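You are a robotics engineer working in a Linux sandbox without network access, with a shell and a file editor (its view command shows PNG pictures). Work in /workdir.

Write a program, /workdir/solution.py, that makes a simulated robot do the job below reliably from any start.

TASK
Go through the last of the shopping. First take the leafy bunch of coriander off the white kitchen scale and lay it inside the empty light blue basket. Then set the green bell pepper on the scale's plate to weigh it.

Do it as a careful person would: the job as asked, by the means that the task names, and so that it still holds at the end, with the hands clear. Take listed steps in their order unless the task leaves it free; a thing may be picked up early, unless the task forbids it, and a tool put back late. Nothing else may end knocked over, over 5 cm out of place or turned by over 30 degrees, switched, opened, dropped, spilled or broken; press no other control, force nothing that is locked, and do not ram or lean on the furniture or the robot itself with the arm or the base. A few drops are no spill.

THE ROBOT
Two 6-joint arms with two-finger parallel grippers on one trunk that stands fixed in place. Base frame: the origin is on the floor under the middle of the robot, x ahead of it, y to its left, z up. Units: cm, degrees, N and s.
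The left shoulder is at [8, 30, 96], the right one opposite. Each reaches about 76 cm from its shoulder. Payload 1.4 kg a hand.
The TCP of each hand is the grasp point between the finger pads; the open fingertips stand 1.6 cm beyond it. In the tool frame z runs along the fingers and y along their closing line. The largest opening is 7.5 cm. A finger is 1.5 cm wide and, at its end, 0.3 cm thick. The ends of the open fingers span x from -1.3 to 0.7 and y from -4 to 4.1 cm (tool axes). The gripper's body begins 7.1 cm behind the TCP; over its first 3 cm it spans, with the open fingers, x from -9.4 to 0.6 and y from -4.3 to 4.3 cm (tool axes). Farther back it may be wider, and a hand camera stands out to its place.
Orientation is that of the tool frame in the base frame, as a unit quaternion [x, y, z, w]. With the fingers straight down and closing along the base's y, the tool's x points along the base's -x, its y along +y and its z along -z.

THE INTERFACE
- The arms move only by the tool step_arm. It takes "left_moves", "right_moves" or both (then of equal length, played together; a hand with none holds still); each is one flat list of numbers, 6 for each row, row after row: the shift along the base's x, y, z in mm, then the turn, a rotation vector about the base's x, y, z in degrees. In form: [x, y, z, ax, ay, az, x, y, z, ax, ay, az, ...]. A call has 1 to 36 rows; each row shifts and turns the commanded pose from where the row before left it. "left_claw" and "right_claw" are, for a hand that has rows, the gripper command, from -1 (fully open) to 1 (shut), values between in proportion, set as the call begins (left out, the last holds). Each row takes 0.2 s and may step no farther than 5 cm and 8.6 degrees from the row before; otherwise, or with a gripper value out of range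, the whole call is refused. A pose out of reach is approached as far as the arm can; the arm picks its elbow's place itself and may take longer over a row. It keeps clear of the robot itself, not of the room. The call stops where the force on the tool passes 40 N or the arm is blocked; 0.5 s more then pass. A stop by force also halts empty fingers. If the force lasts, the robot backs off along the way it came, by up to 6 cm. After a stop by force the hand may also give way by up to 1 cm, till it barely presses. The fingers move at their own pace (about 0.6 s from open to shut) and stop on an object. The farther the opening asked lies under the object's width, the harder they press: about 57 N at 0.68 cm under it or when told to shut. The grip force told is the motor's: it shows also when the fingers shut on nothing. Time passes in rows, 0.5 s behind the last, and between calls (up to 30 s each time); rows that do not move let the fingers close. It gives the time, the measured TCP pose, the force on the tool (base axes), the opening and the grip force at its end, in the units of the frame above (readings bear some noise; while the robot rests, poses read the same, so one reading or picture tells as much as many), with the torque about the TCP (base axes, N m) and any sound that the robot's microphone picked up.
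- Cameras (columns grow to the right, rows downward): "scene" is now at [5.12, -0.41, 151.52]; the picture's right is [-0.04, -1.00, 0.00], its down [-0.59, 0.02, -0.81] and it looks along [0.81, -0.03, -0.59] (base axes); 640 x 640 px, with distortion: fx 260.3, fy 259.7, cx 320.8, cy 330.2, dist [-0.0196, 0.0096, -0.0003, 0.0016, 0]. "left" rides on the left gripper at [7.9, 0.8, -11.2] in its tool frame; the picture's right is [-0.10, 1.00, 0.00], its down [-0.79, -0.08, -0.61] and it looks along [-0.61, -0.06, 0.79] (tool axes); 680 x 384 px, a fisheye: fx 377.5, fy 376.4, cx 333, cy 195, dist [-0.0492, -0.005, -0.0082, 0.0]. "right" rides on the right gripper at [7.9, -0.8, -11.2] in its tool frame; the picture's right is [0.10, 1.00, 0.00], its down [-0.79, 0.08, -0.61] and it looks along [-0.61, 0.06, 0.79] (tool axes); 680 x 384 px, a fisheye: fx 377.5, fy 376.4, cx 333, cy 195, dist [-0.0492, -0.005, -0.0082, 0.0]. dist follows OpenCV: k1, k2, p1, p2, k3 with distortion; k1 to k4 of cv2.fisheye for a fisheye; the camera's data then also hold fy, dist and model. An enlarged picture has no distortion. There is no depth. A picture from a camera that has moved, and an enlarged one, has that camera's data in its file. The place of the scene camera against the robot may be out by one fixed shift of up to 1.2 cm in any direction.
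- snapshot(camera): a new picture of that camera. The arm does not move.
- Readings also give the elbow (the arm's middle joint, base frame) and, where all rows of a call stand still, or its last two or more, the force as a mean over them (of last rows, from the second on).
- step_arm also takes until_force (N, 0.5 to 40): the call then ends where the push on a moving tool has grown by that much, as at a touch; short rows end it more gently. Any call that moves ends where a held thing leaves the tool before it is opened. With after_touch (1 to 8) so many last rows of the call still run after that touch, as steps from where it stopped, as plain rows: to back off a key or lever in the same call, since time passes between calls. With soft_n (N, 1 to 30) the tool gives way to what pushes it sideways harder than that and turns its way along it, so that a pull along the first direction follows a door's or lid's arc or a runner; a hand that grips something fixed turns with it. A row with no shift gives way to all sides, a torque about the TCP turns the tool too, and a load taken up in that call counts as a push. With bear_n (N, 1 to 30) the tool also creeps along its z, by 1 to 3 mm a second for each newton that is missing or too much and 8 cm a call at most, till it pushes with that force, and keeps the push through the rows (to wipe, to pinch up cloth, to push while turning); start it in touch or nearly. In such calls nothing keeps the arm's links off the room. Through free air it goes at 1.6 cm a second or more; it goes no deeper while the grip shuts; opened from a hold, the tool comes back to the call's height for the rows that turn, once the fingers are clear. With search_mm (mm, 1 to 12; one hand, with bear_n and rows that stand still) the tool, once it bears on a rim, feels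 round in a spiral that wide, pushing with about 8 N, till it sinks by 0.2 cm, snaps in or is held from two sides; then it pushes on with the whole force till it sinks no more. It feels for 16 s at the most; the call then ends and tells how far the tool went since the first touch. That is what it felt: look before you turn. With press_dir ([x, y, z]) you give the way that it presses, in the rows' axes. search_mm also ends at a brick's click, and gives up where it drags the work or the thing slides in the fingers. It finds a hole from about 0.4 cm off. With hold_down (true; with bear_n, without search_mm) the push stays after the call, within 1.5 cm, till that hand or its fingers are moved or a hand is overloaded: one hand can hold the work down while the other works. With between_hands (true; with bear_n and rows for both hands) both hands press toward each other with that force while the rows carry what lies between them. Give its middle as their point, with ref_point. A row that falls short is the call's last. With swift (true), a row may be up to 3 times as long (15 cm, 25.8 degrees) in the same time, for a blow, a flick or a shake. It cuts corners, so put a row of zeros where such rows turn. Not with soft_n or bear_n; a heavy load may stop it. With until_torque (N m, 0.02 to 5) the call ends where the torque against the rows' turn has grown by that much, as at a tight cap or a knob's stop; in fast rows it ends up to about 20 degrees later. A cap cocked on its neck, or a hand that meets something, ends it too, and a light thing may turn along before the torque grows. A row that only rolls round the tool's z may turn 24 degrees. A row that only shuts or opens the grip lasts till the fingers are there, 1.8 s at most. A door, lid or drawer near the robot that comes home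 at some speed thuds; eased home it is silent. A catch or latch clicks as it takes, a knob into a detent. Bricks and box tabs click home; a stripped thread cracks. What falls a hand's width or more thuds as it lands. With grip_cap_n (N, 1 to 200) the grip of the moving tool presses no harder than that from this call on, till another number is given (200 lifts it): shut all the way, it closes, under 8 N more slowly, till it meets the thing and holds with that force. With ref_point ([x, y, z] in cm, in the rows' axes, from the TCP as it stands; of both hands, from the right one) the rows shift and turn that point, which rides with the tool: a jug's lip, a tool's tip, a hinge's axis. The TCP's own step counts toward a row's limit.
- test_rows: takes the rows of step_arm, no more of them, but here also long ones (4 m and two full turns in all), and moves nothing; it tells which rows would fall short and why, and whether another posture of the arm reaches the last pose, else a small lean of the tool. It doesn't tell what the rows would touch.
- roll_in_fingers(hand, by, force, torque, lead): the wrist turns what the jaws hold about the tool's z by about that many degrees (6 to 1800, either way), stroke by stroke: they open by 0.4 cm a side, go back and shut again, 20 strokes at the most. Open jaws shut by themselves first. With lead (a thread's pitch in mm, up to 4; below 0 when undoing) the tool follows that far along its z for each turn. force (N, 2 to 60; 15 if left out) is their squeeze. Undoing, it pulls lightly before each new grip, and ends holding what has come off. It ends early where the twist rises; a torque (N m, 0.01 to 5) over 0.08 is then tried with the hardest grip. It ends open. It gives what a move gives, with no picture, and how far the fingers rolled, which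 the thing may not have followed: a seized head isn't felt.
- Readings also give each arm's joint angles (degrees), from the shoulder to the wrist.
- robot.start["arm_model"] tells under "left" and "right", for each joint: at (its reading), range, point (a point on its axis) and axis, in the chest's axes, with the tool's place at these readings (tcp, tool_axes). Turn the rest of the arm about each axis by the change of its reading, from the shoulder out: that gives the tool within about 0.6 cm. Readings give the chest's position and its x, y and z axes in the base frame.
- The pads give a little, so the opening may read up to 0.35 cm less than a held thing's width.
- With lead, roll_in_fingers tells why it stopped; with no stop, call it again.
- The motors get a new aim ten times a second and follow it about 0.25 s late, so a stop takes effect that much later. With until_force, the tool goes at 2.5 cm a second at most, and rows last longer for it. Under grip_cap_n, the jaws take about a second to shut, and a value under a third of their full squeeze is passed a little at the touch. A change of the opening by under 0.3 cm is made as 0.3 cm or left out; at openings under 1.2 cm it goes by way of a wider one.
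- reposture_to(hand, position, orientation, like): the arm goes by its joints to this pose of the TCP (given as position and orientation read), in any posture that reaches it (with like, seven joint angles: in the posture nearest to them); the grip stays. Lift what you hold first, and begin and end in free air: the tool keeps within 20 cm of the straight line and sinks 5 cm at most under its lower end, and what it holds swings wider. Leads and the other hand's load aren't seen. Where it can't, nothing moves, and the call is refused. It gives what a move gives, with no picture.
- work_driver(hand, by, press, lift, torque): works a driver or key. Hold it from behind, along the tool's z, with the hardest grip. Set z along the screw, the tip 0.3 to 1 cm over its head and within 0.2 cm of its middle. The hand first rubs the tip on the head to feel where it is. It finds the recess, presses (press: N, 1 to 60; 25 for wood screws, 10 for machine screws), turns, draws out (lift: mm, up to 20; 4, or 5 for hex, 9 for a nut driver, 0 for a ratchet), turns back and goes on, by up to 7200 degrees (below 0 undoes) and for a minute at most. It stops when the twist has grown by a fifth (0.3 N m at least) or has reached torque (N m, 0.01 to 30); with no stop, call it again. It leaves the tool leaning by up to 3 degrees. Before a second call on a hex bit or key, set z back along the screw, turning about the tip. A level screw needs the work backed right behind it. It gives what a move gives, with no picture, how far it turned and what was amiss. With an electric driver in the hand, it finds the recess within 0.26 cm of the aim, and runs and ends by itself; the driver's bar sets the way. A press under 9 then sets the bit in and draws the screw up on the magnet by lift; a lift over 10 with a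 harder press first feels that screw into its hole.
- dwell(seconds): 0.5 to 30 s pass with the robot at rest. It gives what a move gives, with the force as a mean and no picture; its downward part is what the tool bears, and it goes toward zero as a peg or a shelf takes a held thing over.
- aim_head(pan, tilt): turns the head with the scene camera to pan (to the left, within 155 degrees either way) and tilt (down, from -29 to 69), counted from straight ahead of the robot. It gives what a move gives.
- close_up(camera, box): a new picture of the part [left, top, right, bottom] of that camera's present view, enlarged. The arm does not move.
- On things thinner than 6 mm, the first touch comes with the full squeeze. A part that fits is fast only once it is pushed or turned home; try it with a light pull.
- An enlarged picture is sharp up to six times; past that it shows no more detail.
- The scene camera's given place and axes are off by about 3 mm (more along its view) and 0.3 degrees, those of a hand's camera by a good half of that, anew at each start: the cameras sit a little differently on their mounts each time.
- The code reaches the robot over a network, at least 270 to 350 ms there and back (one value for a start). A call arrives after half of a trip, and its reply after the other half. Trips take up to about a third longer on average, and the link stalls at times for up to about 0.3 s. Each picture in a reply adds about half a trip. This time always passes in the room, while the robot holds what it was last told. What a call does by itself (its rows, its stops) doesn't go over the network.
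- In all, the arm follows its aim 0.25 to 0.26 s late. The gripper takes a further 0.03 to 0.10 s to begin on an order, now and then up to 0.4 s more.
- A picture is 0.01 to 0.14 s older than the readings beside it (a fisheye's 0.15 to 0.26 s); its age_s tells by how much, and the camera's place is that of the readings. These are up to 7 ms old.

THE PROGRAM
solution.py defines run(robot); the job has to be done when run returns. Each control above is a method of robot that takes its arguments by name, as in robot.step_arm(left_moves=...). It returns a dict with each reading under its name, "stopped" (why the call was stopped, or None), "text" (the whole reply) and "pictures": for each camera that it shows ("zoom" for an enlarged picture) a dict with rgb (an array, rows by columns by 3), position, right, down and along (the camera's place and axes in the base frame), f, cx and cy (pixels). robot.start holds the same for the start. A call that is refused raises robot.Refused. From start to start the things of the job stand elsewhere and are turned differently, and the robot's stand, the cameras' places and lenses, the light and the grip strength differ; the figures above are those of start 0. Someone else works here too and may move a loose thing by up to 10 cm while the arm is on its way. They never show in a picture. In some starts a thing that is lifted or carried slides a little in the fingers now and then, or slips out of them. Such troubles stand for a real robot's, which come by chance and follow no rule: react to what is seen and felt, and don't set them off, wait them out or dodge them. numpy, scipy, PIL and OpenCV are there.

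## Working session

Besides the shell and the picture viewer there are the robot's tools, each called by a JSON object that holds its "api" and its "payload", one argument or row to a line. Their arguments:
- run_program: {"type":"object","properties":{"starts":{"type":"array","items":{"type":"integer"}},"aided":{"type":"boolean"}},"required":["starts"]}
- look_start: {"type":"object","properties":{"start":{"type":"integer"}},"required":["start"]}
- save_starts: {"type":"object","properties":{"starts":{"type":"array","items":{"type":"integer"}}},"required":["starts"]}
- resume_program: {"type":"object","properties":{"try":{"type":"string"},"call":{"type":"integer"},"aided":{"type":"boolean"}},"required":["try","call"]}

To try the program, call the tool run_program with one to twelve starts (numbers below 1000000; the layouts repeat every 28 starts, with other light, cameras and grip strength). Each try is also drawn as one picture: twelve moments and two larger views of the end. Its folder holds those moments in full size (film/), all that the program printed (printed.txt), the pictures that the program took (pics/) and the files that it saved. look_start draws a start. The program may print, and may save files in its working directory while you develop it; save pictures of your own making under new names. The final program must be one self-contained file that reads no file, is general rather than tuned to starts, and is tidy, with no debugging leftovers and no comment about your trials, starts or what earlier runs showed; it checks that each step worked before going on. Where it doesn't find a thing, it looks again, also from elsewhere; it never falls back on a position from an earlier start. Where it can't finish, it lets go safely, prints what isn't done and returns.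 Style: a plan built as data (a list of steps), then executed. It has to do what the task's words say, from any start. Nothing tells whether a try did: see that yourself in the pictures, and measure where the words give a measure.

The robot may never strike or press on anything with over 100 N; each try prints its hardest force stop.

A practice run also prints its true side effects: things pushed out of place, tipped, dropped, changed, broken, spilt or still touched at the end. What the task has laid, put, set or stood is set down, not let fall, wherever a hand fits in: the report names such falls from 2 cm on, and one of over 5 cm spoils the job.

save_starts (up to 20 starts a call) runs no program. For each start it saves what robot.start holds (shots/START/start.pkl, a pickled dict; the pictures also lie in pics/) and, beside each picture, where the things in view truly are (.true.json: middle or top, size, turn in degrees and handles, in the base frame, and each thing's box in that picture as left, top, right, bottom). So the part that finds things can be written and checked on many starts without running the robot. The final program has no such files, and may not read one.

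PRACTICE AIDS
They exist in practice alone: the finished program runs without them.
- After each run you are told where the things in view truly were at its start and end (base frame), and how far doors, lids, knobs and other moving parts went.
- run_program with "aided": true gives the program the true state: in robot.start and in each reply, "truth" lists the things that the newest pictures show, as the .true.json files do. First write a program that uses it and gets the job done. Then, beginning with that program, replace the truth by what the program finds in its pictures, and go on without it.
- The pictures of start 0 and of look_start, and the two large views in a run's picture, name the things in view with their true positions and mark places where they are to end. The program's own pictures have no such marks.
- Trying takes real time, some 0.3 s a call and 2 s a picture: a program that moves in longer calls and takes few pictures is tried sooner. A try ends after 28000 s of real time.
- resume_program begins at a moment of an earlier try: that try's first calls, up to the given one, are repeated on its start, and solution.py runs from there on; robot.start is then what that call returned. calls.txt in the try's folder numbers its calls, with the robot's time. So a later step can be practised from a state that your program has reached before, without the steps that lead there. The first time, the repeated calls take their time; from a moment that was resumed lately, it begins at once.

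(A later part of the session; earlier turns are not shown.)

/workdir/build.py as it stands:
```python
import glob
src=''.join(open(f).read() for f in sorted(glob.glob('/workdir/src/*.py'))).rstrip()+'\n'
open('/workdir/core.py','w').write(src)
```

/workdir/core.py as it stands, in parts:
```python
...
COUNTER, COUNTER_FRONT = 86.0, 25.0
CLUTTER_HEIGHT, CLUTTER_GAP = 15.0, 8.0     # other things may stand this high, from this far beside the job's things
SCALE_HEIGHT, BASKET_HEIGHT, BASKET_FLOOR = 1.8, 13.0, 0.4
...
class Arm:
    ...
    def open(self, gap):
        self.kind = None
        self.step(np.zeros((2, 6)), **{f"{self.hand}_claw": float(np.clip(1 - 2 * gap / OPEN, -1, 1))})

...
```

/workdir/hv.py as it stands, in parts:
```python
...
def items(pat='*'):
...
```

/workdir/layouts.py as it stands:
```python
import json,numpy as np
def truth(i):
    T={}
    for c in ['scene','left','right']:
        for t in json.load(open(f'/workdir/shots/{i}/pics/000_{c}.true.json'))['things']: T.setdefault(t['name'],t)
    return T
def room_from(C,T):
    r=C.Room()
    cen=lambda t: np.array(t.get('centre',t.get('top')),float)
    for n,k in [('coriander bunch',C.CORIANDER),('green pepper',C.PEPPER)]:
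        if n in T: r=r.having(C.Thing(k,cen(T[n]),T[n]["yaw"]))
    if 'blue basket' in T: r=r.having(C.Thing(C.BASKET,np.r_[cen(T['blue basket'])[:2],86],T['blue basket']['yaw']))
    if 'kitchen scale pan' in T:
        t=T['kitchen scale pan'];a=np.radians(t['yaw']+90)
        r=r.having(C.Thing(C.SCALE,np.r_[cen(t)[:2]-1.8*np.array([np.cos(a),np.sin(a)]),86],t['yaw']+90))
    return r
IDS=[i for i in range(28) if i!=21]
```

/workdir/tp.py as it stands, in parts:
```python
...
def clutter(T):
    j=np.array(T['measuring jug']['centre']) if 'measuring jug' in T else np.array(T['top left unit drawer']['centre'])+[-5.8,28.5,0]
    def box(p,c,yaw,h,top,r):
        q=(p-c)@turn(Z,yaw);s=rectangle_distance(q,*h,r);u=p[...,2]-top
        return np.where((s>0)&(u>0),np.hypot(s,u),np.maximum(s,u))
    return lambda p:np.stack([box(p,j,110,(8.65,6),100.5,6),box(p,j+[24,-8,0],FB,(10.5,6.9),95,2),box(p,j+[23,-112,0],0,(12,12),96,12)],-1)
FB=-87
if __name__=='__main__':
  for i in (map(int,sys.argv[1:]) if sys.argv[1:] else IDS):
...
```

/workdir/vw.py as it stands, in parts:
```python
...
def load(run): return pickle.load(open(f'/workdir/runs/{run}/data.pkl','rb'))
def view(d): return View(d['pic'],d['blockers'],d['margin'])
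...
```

```bash
cd /workdir && python3 - <<'E'
import re
s=open('tp.py').read()
s=s.replace("box(p,j,110,(8.65,6),100.5,6)","box(p,j+[0.7,-1.9,0],110,(6.6,6),100.5,6)").replace("if __name__","C.CLUTTER_GAP=float(__import__('os').environ.get('G',8))\nif __name__")
open('tp.py','w').write(s)
E
export OMP_NUM_THREADS=1 OPENBLAS_NUM_THREADS=1 && (G=6.5 python3 tp.py 2 9 10 12 18 19 20 22 1 8 > /tmp/a.txt 2>&1 & G=5 python3 tp.py 2 9 10 12 18 19 20 22 1 8 > /tmp/b.txt 2>&1; wait; cat /tmp/a.txt; echo; cat /tmp/b.txt)
```

```text
2 left 0 [ 12. -22.  18.   1.] cost 0.8 pep [63. 45.] -54 look at [55. 47. 97.] way [ 7. 16. 74.] look [ 7. 16. 74.] pick [ 7.  9. 68.]
9 left 180 [ 21. -27.  19.  -1.] cost 1.2 pep [66. 41.] 121 look at [58. 43. 98.] way [ 9. 10. 68.] look [ 9. 10. 68.] pick [10.  6. 63.]
10 left 0 [-30. -52. -24.   1.] cost 4.1 pep [71. 45.] 107 look at [67. 36. 95.] way [11. 12. 48.] look [25. 15. 48.] pick [18.  5. 57.]
12 left 0 [ -3. -31.  13.  -1.] cost 0.1 pep [62. 52.] 11 look at [53. 51. 95.] way [ 4. 19. 78.] look [ 4. 19. 78.] pick [ 1. 10. 78.]
18 left 0 [  1. -25.   7.  -1.] cost 0.6 pep [45. 40.] 60 look at [41. 32. 95.] way [13. 20. 65.] look [16. 20. 65.] pick [ 7. 12. 70.]
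19 left 180 [ -3. -16. -16.   1.] cost 0.3 pep [61. 40.] -74 look at [60. 31. 96.] way [11. 16. 59.] look [15. 16. 59.] pick [ 7. 10. 66.]
20 left 180 [ 16. -42.  18.  -1.] cost 0.6 pep [67. 52.] 143 look at [57. 52. 95.] way [ 5. 15. 74.] look [ 5. 15. 74.] pick [ 6.  5. 71.]
22 left 180 [ -2. -42.  -2.   1.] cost 0.4 pep [67. 40.] -135 look at [60. 33. 94.] way [ 9. 16. 66.] look [14. 17. 66.] pick [ 7.  7. 69.]
1 left 0 [ 30. -56.  28.  -1.] cost 9.6 pep [77. 17.] -87 look at [69. 20. 95.] way [18. 24. 45.] look [29. 24. 45.] pick [31. 22. 42.]
8 left 0 [ -0. -35.  10.  -1.] cost 0.3 pep [67. 35.] 7 look at [57. 33. 95.] way [12. 17. 60.] look [19. 17. 60.] pick [19.  9. 59.]

2 left 0 [ 17. -20.  19.   1.] cost 1.2 pep [63. 45.] -54 look at [55. 46. 96.] way [ 8. 16. 72.] look [ 8. 16. 72.] pick [ 9.  9. 68.]
9 left 180 [ 28. -27.  19.  -1.] cost 1.4 pep [66. 41.] 121 look at [57. 42. 97.] way [ 9. 11. 67.] look [12. 11. 67.] pick [12.  6. 63.]
10 left 0 [-30. -52. -24.   1.] cost 3.9 pep [71. 45.] 107 look at [67. 36. 95.] way [11. 12. 48.] look [25. 15. 48.] pick [18.  5. 57.]
12 left 0 [ -2. -31.  16.  -1.] cost 0.4 pep [62. 52.] 11 look at [53. 50. 95.] way [ 5. 19. 77.] look [ 5. 19. 77.] pick [ 1. 10. 77.]
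18 left 0 [  1. -31.   9.  -1.] cost 0.9 pep [45. 40.] 60 look at [41. 32. 95.] way [13. 21. 64.] look [17. 21. 64.] pick [ 8. 12. 69.]
19 left 180 [ -5. -21. -16.   1.] cost 0.6 pep [61. 40.] -74 look at [60. 31. 96.] way [11. 16. 58.] look [17. 16. 58.] pick [ 8. 11. 65.]
20 left 180 [ 17. -40.  20.  -1.] cost 1.6 pep [67. 52.] 143 look at [57. 51. 95.] way [ 6. 15. 73.] look [ 6. 15. 73.] pick [ 7.  5. 71.]
22 left 180 [ -1. -45.   2.   1.] cost 0.7 pep [67. 40.] -135 look at [60. 33. 94.] way [ 9. 16. 65.] look [15. 17. 65.] pick [ 8.  8. 69.]
1 left 0 [ 30. -56.  28.   0.] cost 10.6 pep [77. 17.] -87 look at [68. 19. 94.] way [18. 24. 44.] look [30. 25. 44.] pick [32. 22. 42.]
8 left 0 [  2. -36.  14.  -1.] cost 0.7 pep [67. 35.] 7 look at [57. 33. 95.] way [12. 17. 58.] look [21. 17. 58.] pick [20. 10. 59.]
```

```bash
cd /workdir && sed -i 's/CLUTTER_HEIGHT, CLUTTER_GAP = 15.0, 8.0 /CLUTTER_HEIGHT, CLUTTER_GAP = 15.0, 6.5 /' src/c_things.py && python3 build.py && grep -n "CLUTTER_GAP =" core.py && cat solution.py lg.sh
```

```text
163:CLUTTER_HEIGHT, CLUTTER_GAP = 15.0, 6.5     # other things may stand this high, from this far beside the job's things
import sys; sys.path.insert(0,'/workdir')
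import dev
def run(robot):
    dev.run(robot)
#!/bin/bash
# lg.sh run_dir [from] [to]
cat runs/$1/log.txt | grep -v "^ *[0-9]* *[0-9.]*     \(left\|right\)" | grep -v "greens\|way clear\|PRINT Done\|SURVEY scale\|TEXT" | awk -v a=${2:-0} -v b=${3:-9999} '$1>=a && $1<=b {$2="";print}' | sed 's/coriander/C/g;s/pepper/P/g;s/misfit/m/;s/zspan/zs/g;s/\[ /[/g;s/ \]/]/g;s/ p-\?0 / /g' | cut -c1-${W:-190}
```

{"api": "run_program", "payload": {
  "starts": [38,40,69,47],
  "aided": true
}}

```text
start 38: the program ran to its end; ended at 432 s after 181 calls; force stops 0; side effects: none; picture: runs/012_start38/film.png
truly, at the start (base frame, cm): coriander bunch middle [50.0, 29.3, 89.5], turned -90.0 degrees; blue basket top [49.5, -10.0, 86.4], turned 33.0 degrees; green pepper middle [71.0, 45.2, 88.6], turned 107.0 degrees; kitchen scale pan top [49.8, 26.8, 87.8], turned -90.0 degrees; kitchen scale tare button middle [39.4, 21.3, 87.9], slid to -0.0 (shut 0.0, open 0.2); left basket handle middle [40.8, -15.7, 98.6], turned to -0.0 degrees (shut 0.0, open 100.0); kitchen scale middle [48.0, 26.8, 86.9], turned -90.0 degrees; blue basket middle [49.5, -10.0, 92.5], turned 33.0 degrees; green bean middle [67.7, -41.7, 94.5], turned -103.0 degrees; top left unit drawer middle [53.8, 43.5, 73.5], slid to 0.0 (shut 0.0, open 47.5); green bean middle [72.0, -37.4, 91.9], turned -132.0 degrees; right basket handle middle [58.2, -4.3, 98.6], turned to -0.0 degrees (shut 0.0, open 100.0); green bean middle [69.7, -45.2, 93.9], turned -37.0 degrees; green bean middle [72.3, -37.9, 93.7], turned -132.0 degrees; green bean middle [72.7, -36.4, 93.4], turned -138.0 degrees; green bean middle [73.2, -34.7, 93.3], turned -158.0 degrees
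truly, at the end (base frame, cm): coriander bunch middle [51.3, -11.5, 88.2], turned 31.0 degrees; blue basket top [48.9, -9.1, 86.4], turned 37.0 degrees; green pepper middle [71.0, 45.2, 88.6], turned 107.0 degrees; kitchen scale pan top [49.8, 26.8, 87.8], turned -90.0 degrees; measuring jug middle [48.0, 72.0, 93.2], turned 110.0 degrees; left basket handle middle [40.6, -15.4, 98.6], turned to -0.0 degrees (shut 0.0, open 100.0); kitchen scale tare button middle [39.4, 21.3, 87.9], slid to -0.0 (shut 0.0, open 0.2); kitchen scale middle [48.0, 26.8, 86.9], turned -90.0 degrees
truly, parts that move: kitchen scale tare button slides from 0 (shut) to 2 (open) mm: -0 at the start, -0 to -0 on the way, -0 at the end; left basket handle turns from 0 (shut) to 100 (open) degrees: -0 at the start, -0 to -0 on the way, -0 at the end; top left unit drawer slides from 0 (shut) to 475 (open) mm: 0 at the start, 0 to 0 on the way, 0 at the end; right basket handle turns from 0 (shut) to 100 (open) degrees: -0 at the start, -0 to -0 on the way, -0 at the end; second left unit drawer slides from 0 (shut) to 475 (open) mm: 0 at the start, 0 to 0 on the way, 0 at the end; freezer box lid turns from 0 (shut) to 105 (open) degrees: -0 at the start, -0 to -0 on the way, -0 at the end; ceramic hot plate heat dial turns from 210 (shut) to 0 (open) degrees: 210 at the start, 210 to 210 on the way, 210 at the end
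Done: raise the hands out of the head camera's way.
Done: lay the coriander in the basket.
Setback: the pepper is not where it was.
Setback: the pepper is not where it was.
Setback: the pepper is not where it was.
Setback: the pepper is not where it was.
Setback: the pepper is not where it was.
Setback: the pepper is not where it was.
Setback: the pepper is not where it was.
Setback: the pepper is not where it was.
Stopped: no success in 8 attempts. Not done: set the pepper on the scale's plate.

start 40: the program ran to its end; ended at 306 s after 136 calls; force stops 0; side effects: none; picture: runs/012_start40/film.png
truly, at the start (base frame, cm): coriander bunch middle [60.0, 23.5, 89.5], turned -90.0 degrees; blue basket top [62.1, -10.9, 86.4], turned -19.0 degrees; green pepper middle [62.1, 52.5, 88.6], turned 11.0 degrees; kitchen scale pan top [59.8, 21.0, 87.8], turned -90.0 degrees; kitchen scale tare button middle [49.4, 15.5, 87.9], slid to -0.0 (shut 0.0, open 0.2); kitchen scale middle [58.0, 21.0, 86.9], turned -90.0 degrees; left basket handle middle [52.3, -7.5, 98.6], turned to -0.0 degrees (shut 0.0, open 100.0); blue basket middle [62.1, -10.9, 92.5], turned -19.0 degrees; top left unit drawer middle [63.8, 38.5, 73.5], slid to 0.0 (shut 0.0, open 47.5); right basket handle middle [71.9, -14.3, 98.6], turned to -0.0 degrees (shut 0.0, open 100.0); second left unit drawer middle [63.8, 38.5, 60.1], slid to 0.0 (shut 0.0, open 47.5); green bean middle [77.7, -44.7, 93.5], turned -107.0 degrees; measuring jug middle [58.0, 67.0, 93.2], turned 110.0 degrees; green bean middle [77.7, -46.7, 94.5], turned -103.0 degrees; green bean middle [78.2, -47.7, 93.3], turned -99.0 degrees; green bean middle [82.0, -42.4, 91.9], turned -132.0 degrees
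truly, at the end (base frame, cm): coriander bunch middle [64.5, -10.5, 88.1], turned -5.0 degrees; blue basket top [62.7, -12.4, 86.4], turned -19.0 degrees; green pepper middle [60.0, 20.3, 90.4], turned -41.0 degrees; kitchen scale pan top [59.8, 21.0, 87.8], turned -90.0 degrees; measuring jug middle [58.0, 67.0, 93.2], turned 110.0 degrees
truly, parts that move: kitchen scale tare button slides from 0 (shut) to 2 (open) mm: -0 at the start, -0 to -0 on the way, -0 at the end; left basket handle turns from 0 (shut) to 100 (open) degrees: -0 at the start, -0 to -0 on the way, -0 at the end; top left unit drawer slides from 0 (shut) to 475 (open) mm: 0 at the start, 0 to 0 on the way, 0 at the end; right basket handle turns from 0 (shut) to 100 (open) degrees: -0 at the start, -0 to -0 on the way, -0 at the end; second left unit drawer slides from 0 (shut) to 475 (open) mm: 0 at the start, 0 to 0 on the way, 0 at the end; left middle cupboard door turns from 0 (shut) to 108 (open) degrees: 0 at the start, 0 to 0 on the way, 0 at the end; freezer box lid turns from 0 (shut) to 105 (open) degrees: -0 at the start, -0 to -0 on the way, -0 at the end; ceramic hot plate heat dial turns from 210 (shut) to 0 (open) degrees: 210 at the start, 210 to 210 on the way, 210 at the end
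Done: raise the hands out of the head camera's way.
Done: lay the coriander in the basket.
Done: set the pepper on the scale's plate.

start 69: the program ran to its end; ended at 311 s after 133 calls; force stops 0; side effects: none; picture: runs/012_start69/film.png
truly, at the start (base frame, cm): coriander bunch middle [60.0, 11.7, 89.5], turned -90.0 degrees; green pepper middle [70.1, 39.7, 88.6], turned 57.0 degrees; kitchen scale pan top [59.8, 9.2, 87.8], turned -90.0 degrees; left basket handle middle [53.8, -12.2, 98.6], turned to -0.0 degrees (shut 0.0, open 100.0); kitchen scale middle [58.0, 9.2, 86.9], turned -90.0 degrees; kitchen scale tare button middle [49.4, 3.7, 87.9], slid to -0.0 (shut 0.0, open 0.2); blue basket middle [64.0, -14.3, 92.5], turned -11.0 degrees; top left unit drawer middle [63.8, 38.5, 73.5], slid to 0.0 (shut 0.0, open 47.5); right basket handle middle [74.2, -16.4, 98.6], turned to -0.0 degrees (shut 0.0, open 100.0); second left unit drawer middle [63.8, 38.5, 60.1], slid to 0.0 (shut 0.0, open 47.5); measuring jug middle [58.0, 67.0, 93.2], turned 110.0 degrees; green bean middle [77.7, -44.7, 93.5], turned -107.0 degrees; green bean middle [77.7, -46.7, 94.5], turned -103.0 degrees; green bean middle [78.2, -47.7, 93.3], turned -99.0 degrees; green bean middle [82.0, -42.4, 91.9], turned -132.0 degrees; left middle cupboard door middle [43.9, -11.7, 48.5], turned to 0.0 degrees (shut 0.0, open 108.0)
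truly, at the end (base frame, cm): coriander bunch middle [64.8, -13.4, 88.1], turned 10.0 degrees; blue basket top [63.4, -14.8, 86.4], turned -10.0 degrees; green pepper middle [59.3, 9.2, 90.4], turned -2.0 degrees; kitchen scale pan top [59.8, 9.2, 87.8], turned -90.0 degrees; measuring jug middle [58.0, 67.0, 93.2], turned 110.0 degrees
truly, parts that move: left basket handle turns from 0 (shut) to 100 (open) degrees: -0 at the start, -0 to -0 on the way, -0 at the end; kitchen scale tare button slides from 0 (shut) to 2 (open) mm: -0 at the start, -0 to -0 on the way, -0 at the end; top left unit drawer slides from 0 (shut) to 475 (open) mm: 0 at the start, 0 to 0 on the way, 0 at the end; right basket handle turns from 0 (shut) to 100 (open) degrees: -0 at the start, -0 to -0 on the way, -0 at the end; second left unit drawer slides from 0 (shut) to 475 (open) mm: 0 at the start, 0 to 0 on the way, 0 at the end; left middle cupboard door turns from 0 (shut) to 108 (open) degrees: 0 at the start, 0 to 0 on the way, 0 at the end; freezer box lid turns from 0 (shut) to 105 (open) degrees: -0 at the start, -0 to -0 on the way, -0 at the end; ceramic hot plate heat dial turns from 210 (shut) to 0 (open) degrees: 210 at the start, 210 to 210 on the way, 210 at the end
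Done: raise the hands out of the head camera's way.
Done: lay the coriander in the basket.
Done: set the pepper on the scale's plate.

start 47: the program ran to its end; ended at 293 s after 119 calls; force stops 0; side effects: none; picture: runs/012_start47/film.png
truly, at the start (base frame, cm): coriander bunch middle [60.0, 13.4, 89.5], turned -90.0 degrees; green pepper middle [61.2, 39.7, 88.6], turned -74.0 degrees; kitchen scale pan top [59.8, 10.9, 87.8], turned -90.0 degrees; blue basket middle [51.5, -29.1, 92.5], turned 89.0 degrees; left basket handle middle [51.3, -39.5, 98.6], turned to -0.0 degrees (shut 0.0, open 100.0); right basket handle middle [51.7, -18.7, 98.6], turned to -0.0 degrees (shut 0.0, open 100.0); kitchen scale tare button middle [49.4, 5.4, 87.9], slid to -0.0 (shut 0.0, open 0.2); kitchen scale middle [58.0, 10.9, 86.9], turned -90.0 degrees; top left unit drawer middle [63.8, 33.5, 73.5], slid to 0.0 (shut 0.0, open 47.5); measuring jug middle [58.0, 62.0, 93.2], turned 110.0 degrees; second left unit drawer middle [63.8, 33.5, 60.1], slid to 0.0 (shut 0.0, open 47.5); left middle cupboard door middle [43.9, -16.7, 48.5], turned to 0.0 degrees (shut 0.0, open 108.0)
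truly, at the end (base frame, cm): coriander bunch middle [53.1, -29.6, 88.4], turned -90.0 degrees; blue basket top [52.1, -29.1, 86.4], turned 88.0 degrees; green pepper middle [60.6, 12.1, 90.4], turned -148.0 degrees; kitchen scale pan top [59.8, 10.9, 87.8], turned -90.0 degrees; left basket handle middle [51.8, -39.5, 98.6], turned to -0.0 degrees (shut 0.0, open 100.0); measuring jug middle [58.0, 62.0, 93.2], turned 110.0 degrees; blue basket middle [52.1, -29.1, 92.5], turned 88.0 degrees
truly, parts that move: left basket handle turns from 0 (shut) to 100 (open) degrees: -0 at the start, -0 to -0 on the way, -0 at the end; right basket handle turns from 0 (shut) to 100 (open) degrees: -0 at the start, -0 to -0 on the way, -0 at the end; kitchen scale tare button slides from 0 (shut) to 2 (open) mm: -0 at the start, -0 to -0 on the way, -0 at the end; top left unit drawer slides from 0 (shut) to 475 (open) mm: 0 at the start, 0 to 0 on the way, 0 at the end; second left unit drawer slides from 0 (shut) to 475 (open) mm: 0 at the start, 0 to 0 on the way, 0 at the end; left middle cupboard door turns from 0 (shut) to 108 (open) degrees: 0 at the start, 0 to 0 on the way, 0 at the end; freezer box lid turns from 0 (shut) to 105 (open) degrees: -0 at the start, -0 to -0 on the way, -0 at the end; ceramic hot plate heat dial turns from 210 (shut) to 0 (open) degrees: 210 at the start, 210 to 210 on the way, 210 at the end
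Done: raise the hands out of the head camera's way.
Done: lay the coriander in the basket.
Done: set the pepper on the scale's plate.
```

```bash
cd /workdir && ./lg.sh 012_start38 | grep -v "MEET None\|settled" | head -60
```

```text
12  SURVEY basket [50.34 -10.44 86.] 33 ERR [0.84 -0.44 -0.] 0.5
12  SURVEY P [72.25 45.28 88.6] 105 ERR [1.25 0.08 0.] -2.2
12  SURVEY C [51.07 29.3 89.6] -89 ERR [1.07 0. 0.1] 0.7 zs 3.7
12  GRIP left 180 [0.41 8.26 -4.44 1.37] 8s
16  glance None m 0.26
17  peer left C [50.79 29.04 89.74] -88 ERR [0.79 -0.26 0.24] 2.5 zs 3.7 m 0.13
19  peer left C [50.74 29.2 89.8] -87 ERR [0.74 -0.1 0.3] 2.7 zs 3.7 m 0.13
24  peer left C [50.65 29.27 89.84] -87 ERR [0.65 -0.03 0.34] 2.8 zs 3.7 m 0.14
29  held left C [51.01 29.29 92.24] -89 ERR [0.81 -0.01 0.34] 2.4 zs 3.7 m 0.17 along 1.3
29  LAY 5.3 [-0.05 -0.58 -0.5 -29.17 -4.88]
32  held left C [54.25 -8.74 102.67] 51 p4 ERR [-0.55 0.06 0.37] 0.6 zs 5.4 m 0.21 along 1.2
34  glance basket [50.44 -10.51 86.] 33 ERR [0.94 -0.51 -0.] -0.3 m 0.06
36  LOAD C [54.47 -8.83 103.02] 52 p5 ERR [-0.23 0.07 0.72] 1.6 zs 5.4 m 0.09 | read C [54.61 -8.97 103.06] 52 p5 ERR [-0.09 -0.07 0.76] 2.0 zs 5.4
36  LAY 5.6 [-0.08 -0.56 -0.49 -29.52 -4.58]
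40  touched [52.93 -12.39 89.33]
43  MOVED blue basket [-0.7 0.8 4.]
43  peer left C [50.85 -11.42 88.85] 33 ERR [-0.45 0.08 0.65] 2.5 zs 5.2 m 0.21
53  SURVEY basket [49.71 -9.55 86.] 37 ERR [0.81 -0.45 -0.] 0.4
53  SURVEY C [52.57 -11.75 88.2] 390 ERR [1.27 -0.25 0.] -0.6 zs 5.2
53  SURVEY P [72.25 45.32 88.6] 105 ERR [1.25 0.12 0.] -2.4
61  SURVEY basket [49.69 -9.55 86.] 37 ERR [0.79 -0.45 -0.] 0.4
61  SURVEY C [52.58 -11.77 88.2] 390 ERR [1.28 -0.27 0.] -1.0 zs 5.2
61  SURVEY P [72.24 45.33 88.6] 104 ERR [1.24 0.13 0.] -2.5
61  GRIP left 0 [-30. -53.54 -26.13 -0.3] 4s
65  glance None m 0.20
66  peer left None m 0.20 guess P [72.24 45.33 88.6] 104 ERR [1.24 0.13 0.] -2.5
66  PRINT Setback: the P is not where it was.
76  SURVEY basket [49.69 -9.54 86.] 37 ERR [0.79 -0.44 -0.] 0.3
76  SURVEY C [52.59 -11.79 88.2] 390 ERR [1.29 -0.29 0.] -1.3 zs 5.2
76  SURVEY P [72.24 45.33 88.6] 105 ERR [1.24 0.13 0.] -2.5
76  GRIP left 0 [-30. -53.54 -26.13 -0.3] 4s
80  glance None m 0.19
81  peer left None m 0.19 guess P [72.24 45.33 88.6] 105 ERR [1.24 0.13 0.] -2.5
81  PRINT Setback: the P is not where it was.
91  SURVEY basket [49.7 -9.55 86.] 37 ERR [0.8 -0.45 -0.] 0.4
91  SURVEY C [52.6 -11.76 88.2] 390 ERR [1.3 -0.26 0.] -0.9 zs 5.2
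91  SURVEY P [72.24 45.33 88.6] 104 ERR [1.24 0.13 0.] -2.6
91  GRIP left 0 [-30. -52.04 -26.47 -0.19] 3s
95  glance None m 0.20
96  peer left None m 0.73 guess P [72.24 45.33 88.6] 104 ERR [1.24 0.13 0.] -2.6
96  PRINT Setback: the P is not where it was.
106  SURVEY basket [49.71 -9.55 86.] 37 ERR [0.81 -0.45 -0.] 0.4
106  SURVEY C [52.6 -11.79 88.2] 390 ERR [1.3 -0.29 0.] -1.3 zs 5.2
106  SURVEY P [72.25 45.32 88.6] 105 ERR [1.25 0.12 0.] -2.4
106  GRIP left 0 [-30. -53.92 -26.07 -0.23] 4s
110  MOVED green chilli [0.7 -2.3 19.]
110  glance None m 0.20
111  peer left None m 0.20 guess P [72.25 45.32 88.6] 105 ERR [1.25 0.12 0.] -2.4
111  PRINT Setback: the P is not where it was.
121  SURVEY basket [49.71 -9.55 86.] 37 ERR [0.81 -0.45 -0.] 0.4
121  SURVEY C [52.58 -11.76 88.2] 390 ERR [1.28 -0.26 0.] -1.1 zs 5.2
121  SURVEY P [72.25 45.33 88.6] 104 ERR [1.25 0.13 0.] -2.5
121  GRIP left 0 [-30. -53.54 -26.15 -0.31] 2s
125  glance None m 0.19
126  peer left None m 1.44 guess P [72.25 45.33 88.6] 104 ERR [1.25 0.13 0.] -2.5
126  PRINT Setback: the P is not where it was.
136  SURVEY basket [49.71 -9.55 86.] 37 ERR [0.81 -0.45 -0.] 0.4
136  SURVEY C [52.59 -11.78 88.2] 390 ERR [1.29 -0.28 0.] -1.2 zs 5.2
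136  SURVEY P [72.25 45.33 88.6] 105 ERR [1.25 0.13 0.] -2.5
136  GRIP left 0 [-30. -52.89 -26.25 -0.14] 2s
```

```bash
cd /workdir && cat vw.py && python3 vw.py 012_start38 66 96 && sed -n '/^ 6[1-6] /p' runs/012_start38/log.txt | cut -c1-200
```

```text
"""vw.py run n n n ... : hand/head refind pictures with guess (yellow) and fit (red) outlines"""
import sys,pickle,numpy as np,cv2
import core as C
from core import *
K={k.name:k for k in (CORIANDER,PEPPER,BASKET,SCALE)}
def thing(p): return p and Thing(K[p[0]],*p[1:])
def load(run): return pickle.load(open(f'/workdir/runs/{run}/data.pkl','rb'))
def view(d): return View(d['pic'],d['blockers'],d['margin'])
def draw(d,seen='old',tag=''):
    v=view(d);im=np.ascontiguousarray(d['pic']['rgb']).copy()
    for t,c in ((thing(d['guess']),(255,255,0)),(thing(d['seen']) if seen=='old' else seen,(255,0,0))):
        if t:
            px=v.pixels(t.outline())
            if t.kind is BASKET:
                for p in px: cv2.circle(im,tuple(int(x) for x in p),2,c,-1)
            else: cv2.polylines(im,[cv2.convexHull(px.astype(np.int32))],True,c,1)
    cv2.putText(im,f"{tag} {d['n']}",(4,16),0,0.55,(255,0,255),2)
    return cv2.resize(im,(600,int(600*im.shape[0]/im.shape[1])),interpolation=cv2.INTER_AREA)
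def sheet(ims,cols=3,out='/workdir/view/a.png'):
    rows=[]
    for i in range(0,len(ims),cols):
        r=ims[i:i+cols];h=max(x.shape[0] for x in r)
        r=[np.pad(x,((0,h-x.shape[0]),(0,0),(0,0))) for x in r]+[np.zeros((h,600,3),np.uint8)]*(cols-len(r))
        rows.append(np.hstack(r))
    cv2.imwrite(out,np.vstack(rows)[...,::-1])
if __name__=='__main__':
    ims=[]
    for a in sys.argv[1:]:
        if 'start' in a: run=a;D={d['n']:d for d in load(a)}
        else: ims.append(draw(D[int(a)],tag=run))
    sheet(ims)
 61 143.7 greens [('pepper [72.24 45.33 88.6 ] 104 p0 ERR [1.24 0.13 0.  ] -2.5', '0.12'), ('pepper [72.52 45.17 88.6 ] 93 p0 ERR [ 1.52 -0.03 -0.  ] -14.0', '0.35')]
 61 143.7 SURVEY scale [49.   26.67 86.  ] 0 p0 ERR [ 1.   -0.13  0.  ] 0.0
 61 143.7 SURVEY basket [49.69 -9.55 86.  ] 37 p0 ERR [ 0.79 -0.45 -0.  ] 0.4
 61 143.7 SURVEY coriander [ 52.58 -11.77  88.2 ] 390 p0 ERR [ 1.28 -0.27  0.  ] -1.0 zspan 5.2
 61 143.7 SURVEY pepper [72.24 45.33 88.6 ] 104 p0 ERR [1.24 0.13 0.  ] -2.5
 61 143.7 GRIP left 0 [-30.   -53.54 -26.13  -0.3 ] 4s
 62 150.3     left 2 {'left_claw': -1.0} -> [ 21.87  53.75 112.37] gap 7.49 F [1.9 0.2 3.3] 
 62 150.3 way clearance 3.6 2s
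 63 158.5     left 22  -> [67.29 36.55 93.68] gap 7.49 F [-11.    1.6  -0.6] 
 65 159.8 greens []
 65 159.8 glance None misfit 0.20
 66 159.8 peer left None misfit 0.20 guess pepper [72.24 45.33 88.6 ] 104 p0 ERR [1.24 0.13 0.  ] -2.5 
 66 159.8 PRINT Setback: the pepper is not where it was.
```

View /workdir/view/a.png

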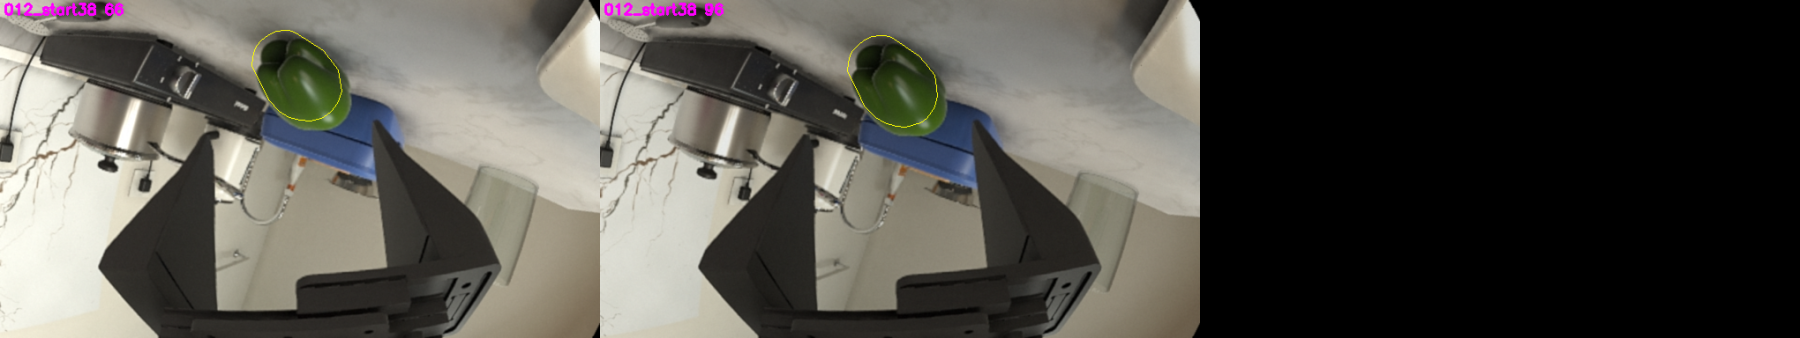

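```bash
cd /workdir && python3 - <<'E'
from vw import *
D={d['n']:d for d in load('012_start38')}
d=D[66];v=view(d);rgb=d['pic']['rgb']
print(v.origin, rgb[100,345],rgb[70,310],rgb[120,370],rgb[80,350],rgb[50,500],rgb[250,600],rgb[300,50])
r=cv2.GaussianBlur(np.asarray(rgb,np.float32),(0,0),0.8)+3
sh=r/r.mean(-1,keepdims=True);g=(np.ptp(sh,axis=-1)<0.3)&(r.min(-1)>40);print(g.mean(),np.median(sh[g],0))
im=rgb.copy();im[v.green]=[0,255,0];im2=rgb.copy();im2[v.dark]=[255,0,0]
cv2.imwrite('view/a.png',np.hstack([im,im2])[:200,:,::-1])
print([ (n,t.get('centre')) for n,t in d['truth'].items()])
E
grep -c "green chilli" runs/012_start38/log.txt; grep "green chilli" runs/012_start38/log.txt
```

```text
[62.32 23.81 93.45] [ 97 117  84] [18 23 11] [ 72 103  35] [44 62 20] [146 147 141] [117 110  93] [245 247 234]
0.8721813725490196 [1.0469348  1.016236   0.93562937]
[('coriander bunch', [51.3, -11.5, 88.2]), ('blue basket', None), ('green pepper', [71.0, 45.2, 88.6]), ('kitchen scale pan', None), ('kitchen scale', [48.0, 26.8, 86.9]), ('top left unit drawer', [53.8, 43.5, 73.5]), ('ceramic hot plate heat dial', [88.8, 52.0, 89.7]), ('freezer box lid', [71.7, 64.0, 92.7]), ('freezer box', [72.0, 64.0, 88.1]), ('kitchen scale tare button', [39.4, 21.3, 87.9]), ('second left unit drawer', [53.8, 43.5, 60.1]), ('skimmer', [105.0, 38.0, 86.9]), ('clear bag', [93.9, 11.9, 87.0]), ('measuring jug', [48.0, 72.0, 93.2]), ('right basket handle', [57.1, -2.9, 98.6]), ('left basket handle', [40.6, -15.4, 98.6])]
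3
110 269.7 MOVED green chilli [ 0.7 -2.3 19. ]
140 339.4 MOVED green chilli [ -0.7   3.6 -10. ]
155 372.9 MOVED green chilli [ 1.  -4.6  9. ]
```

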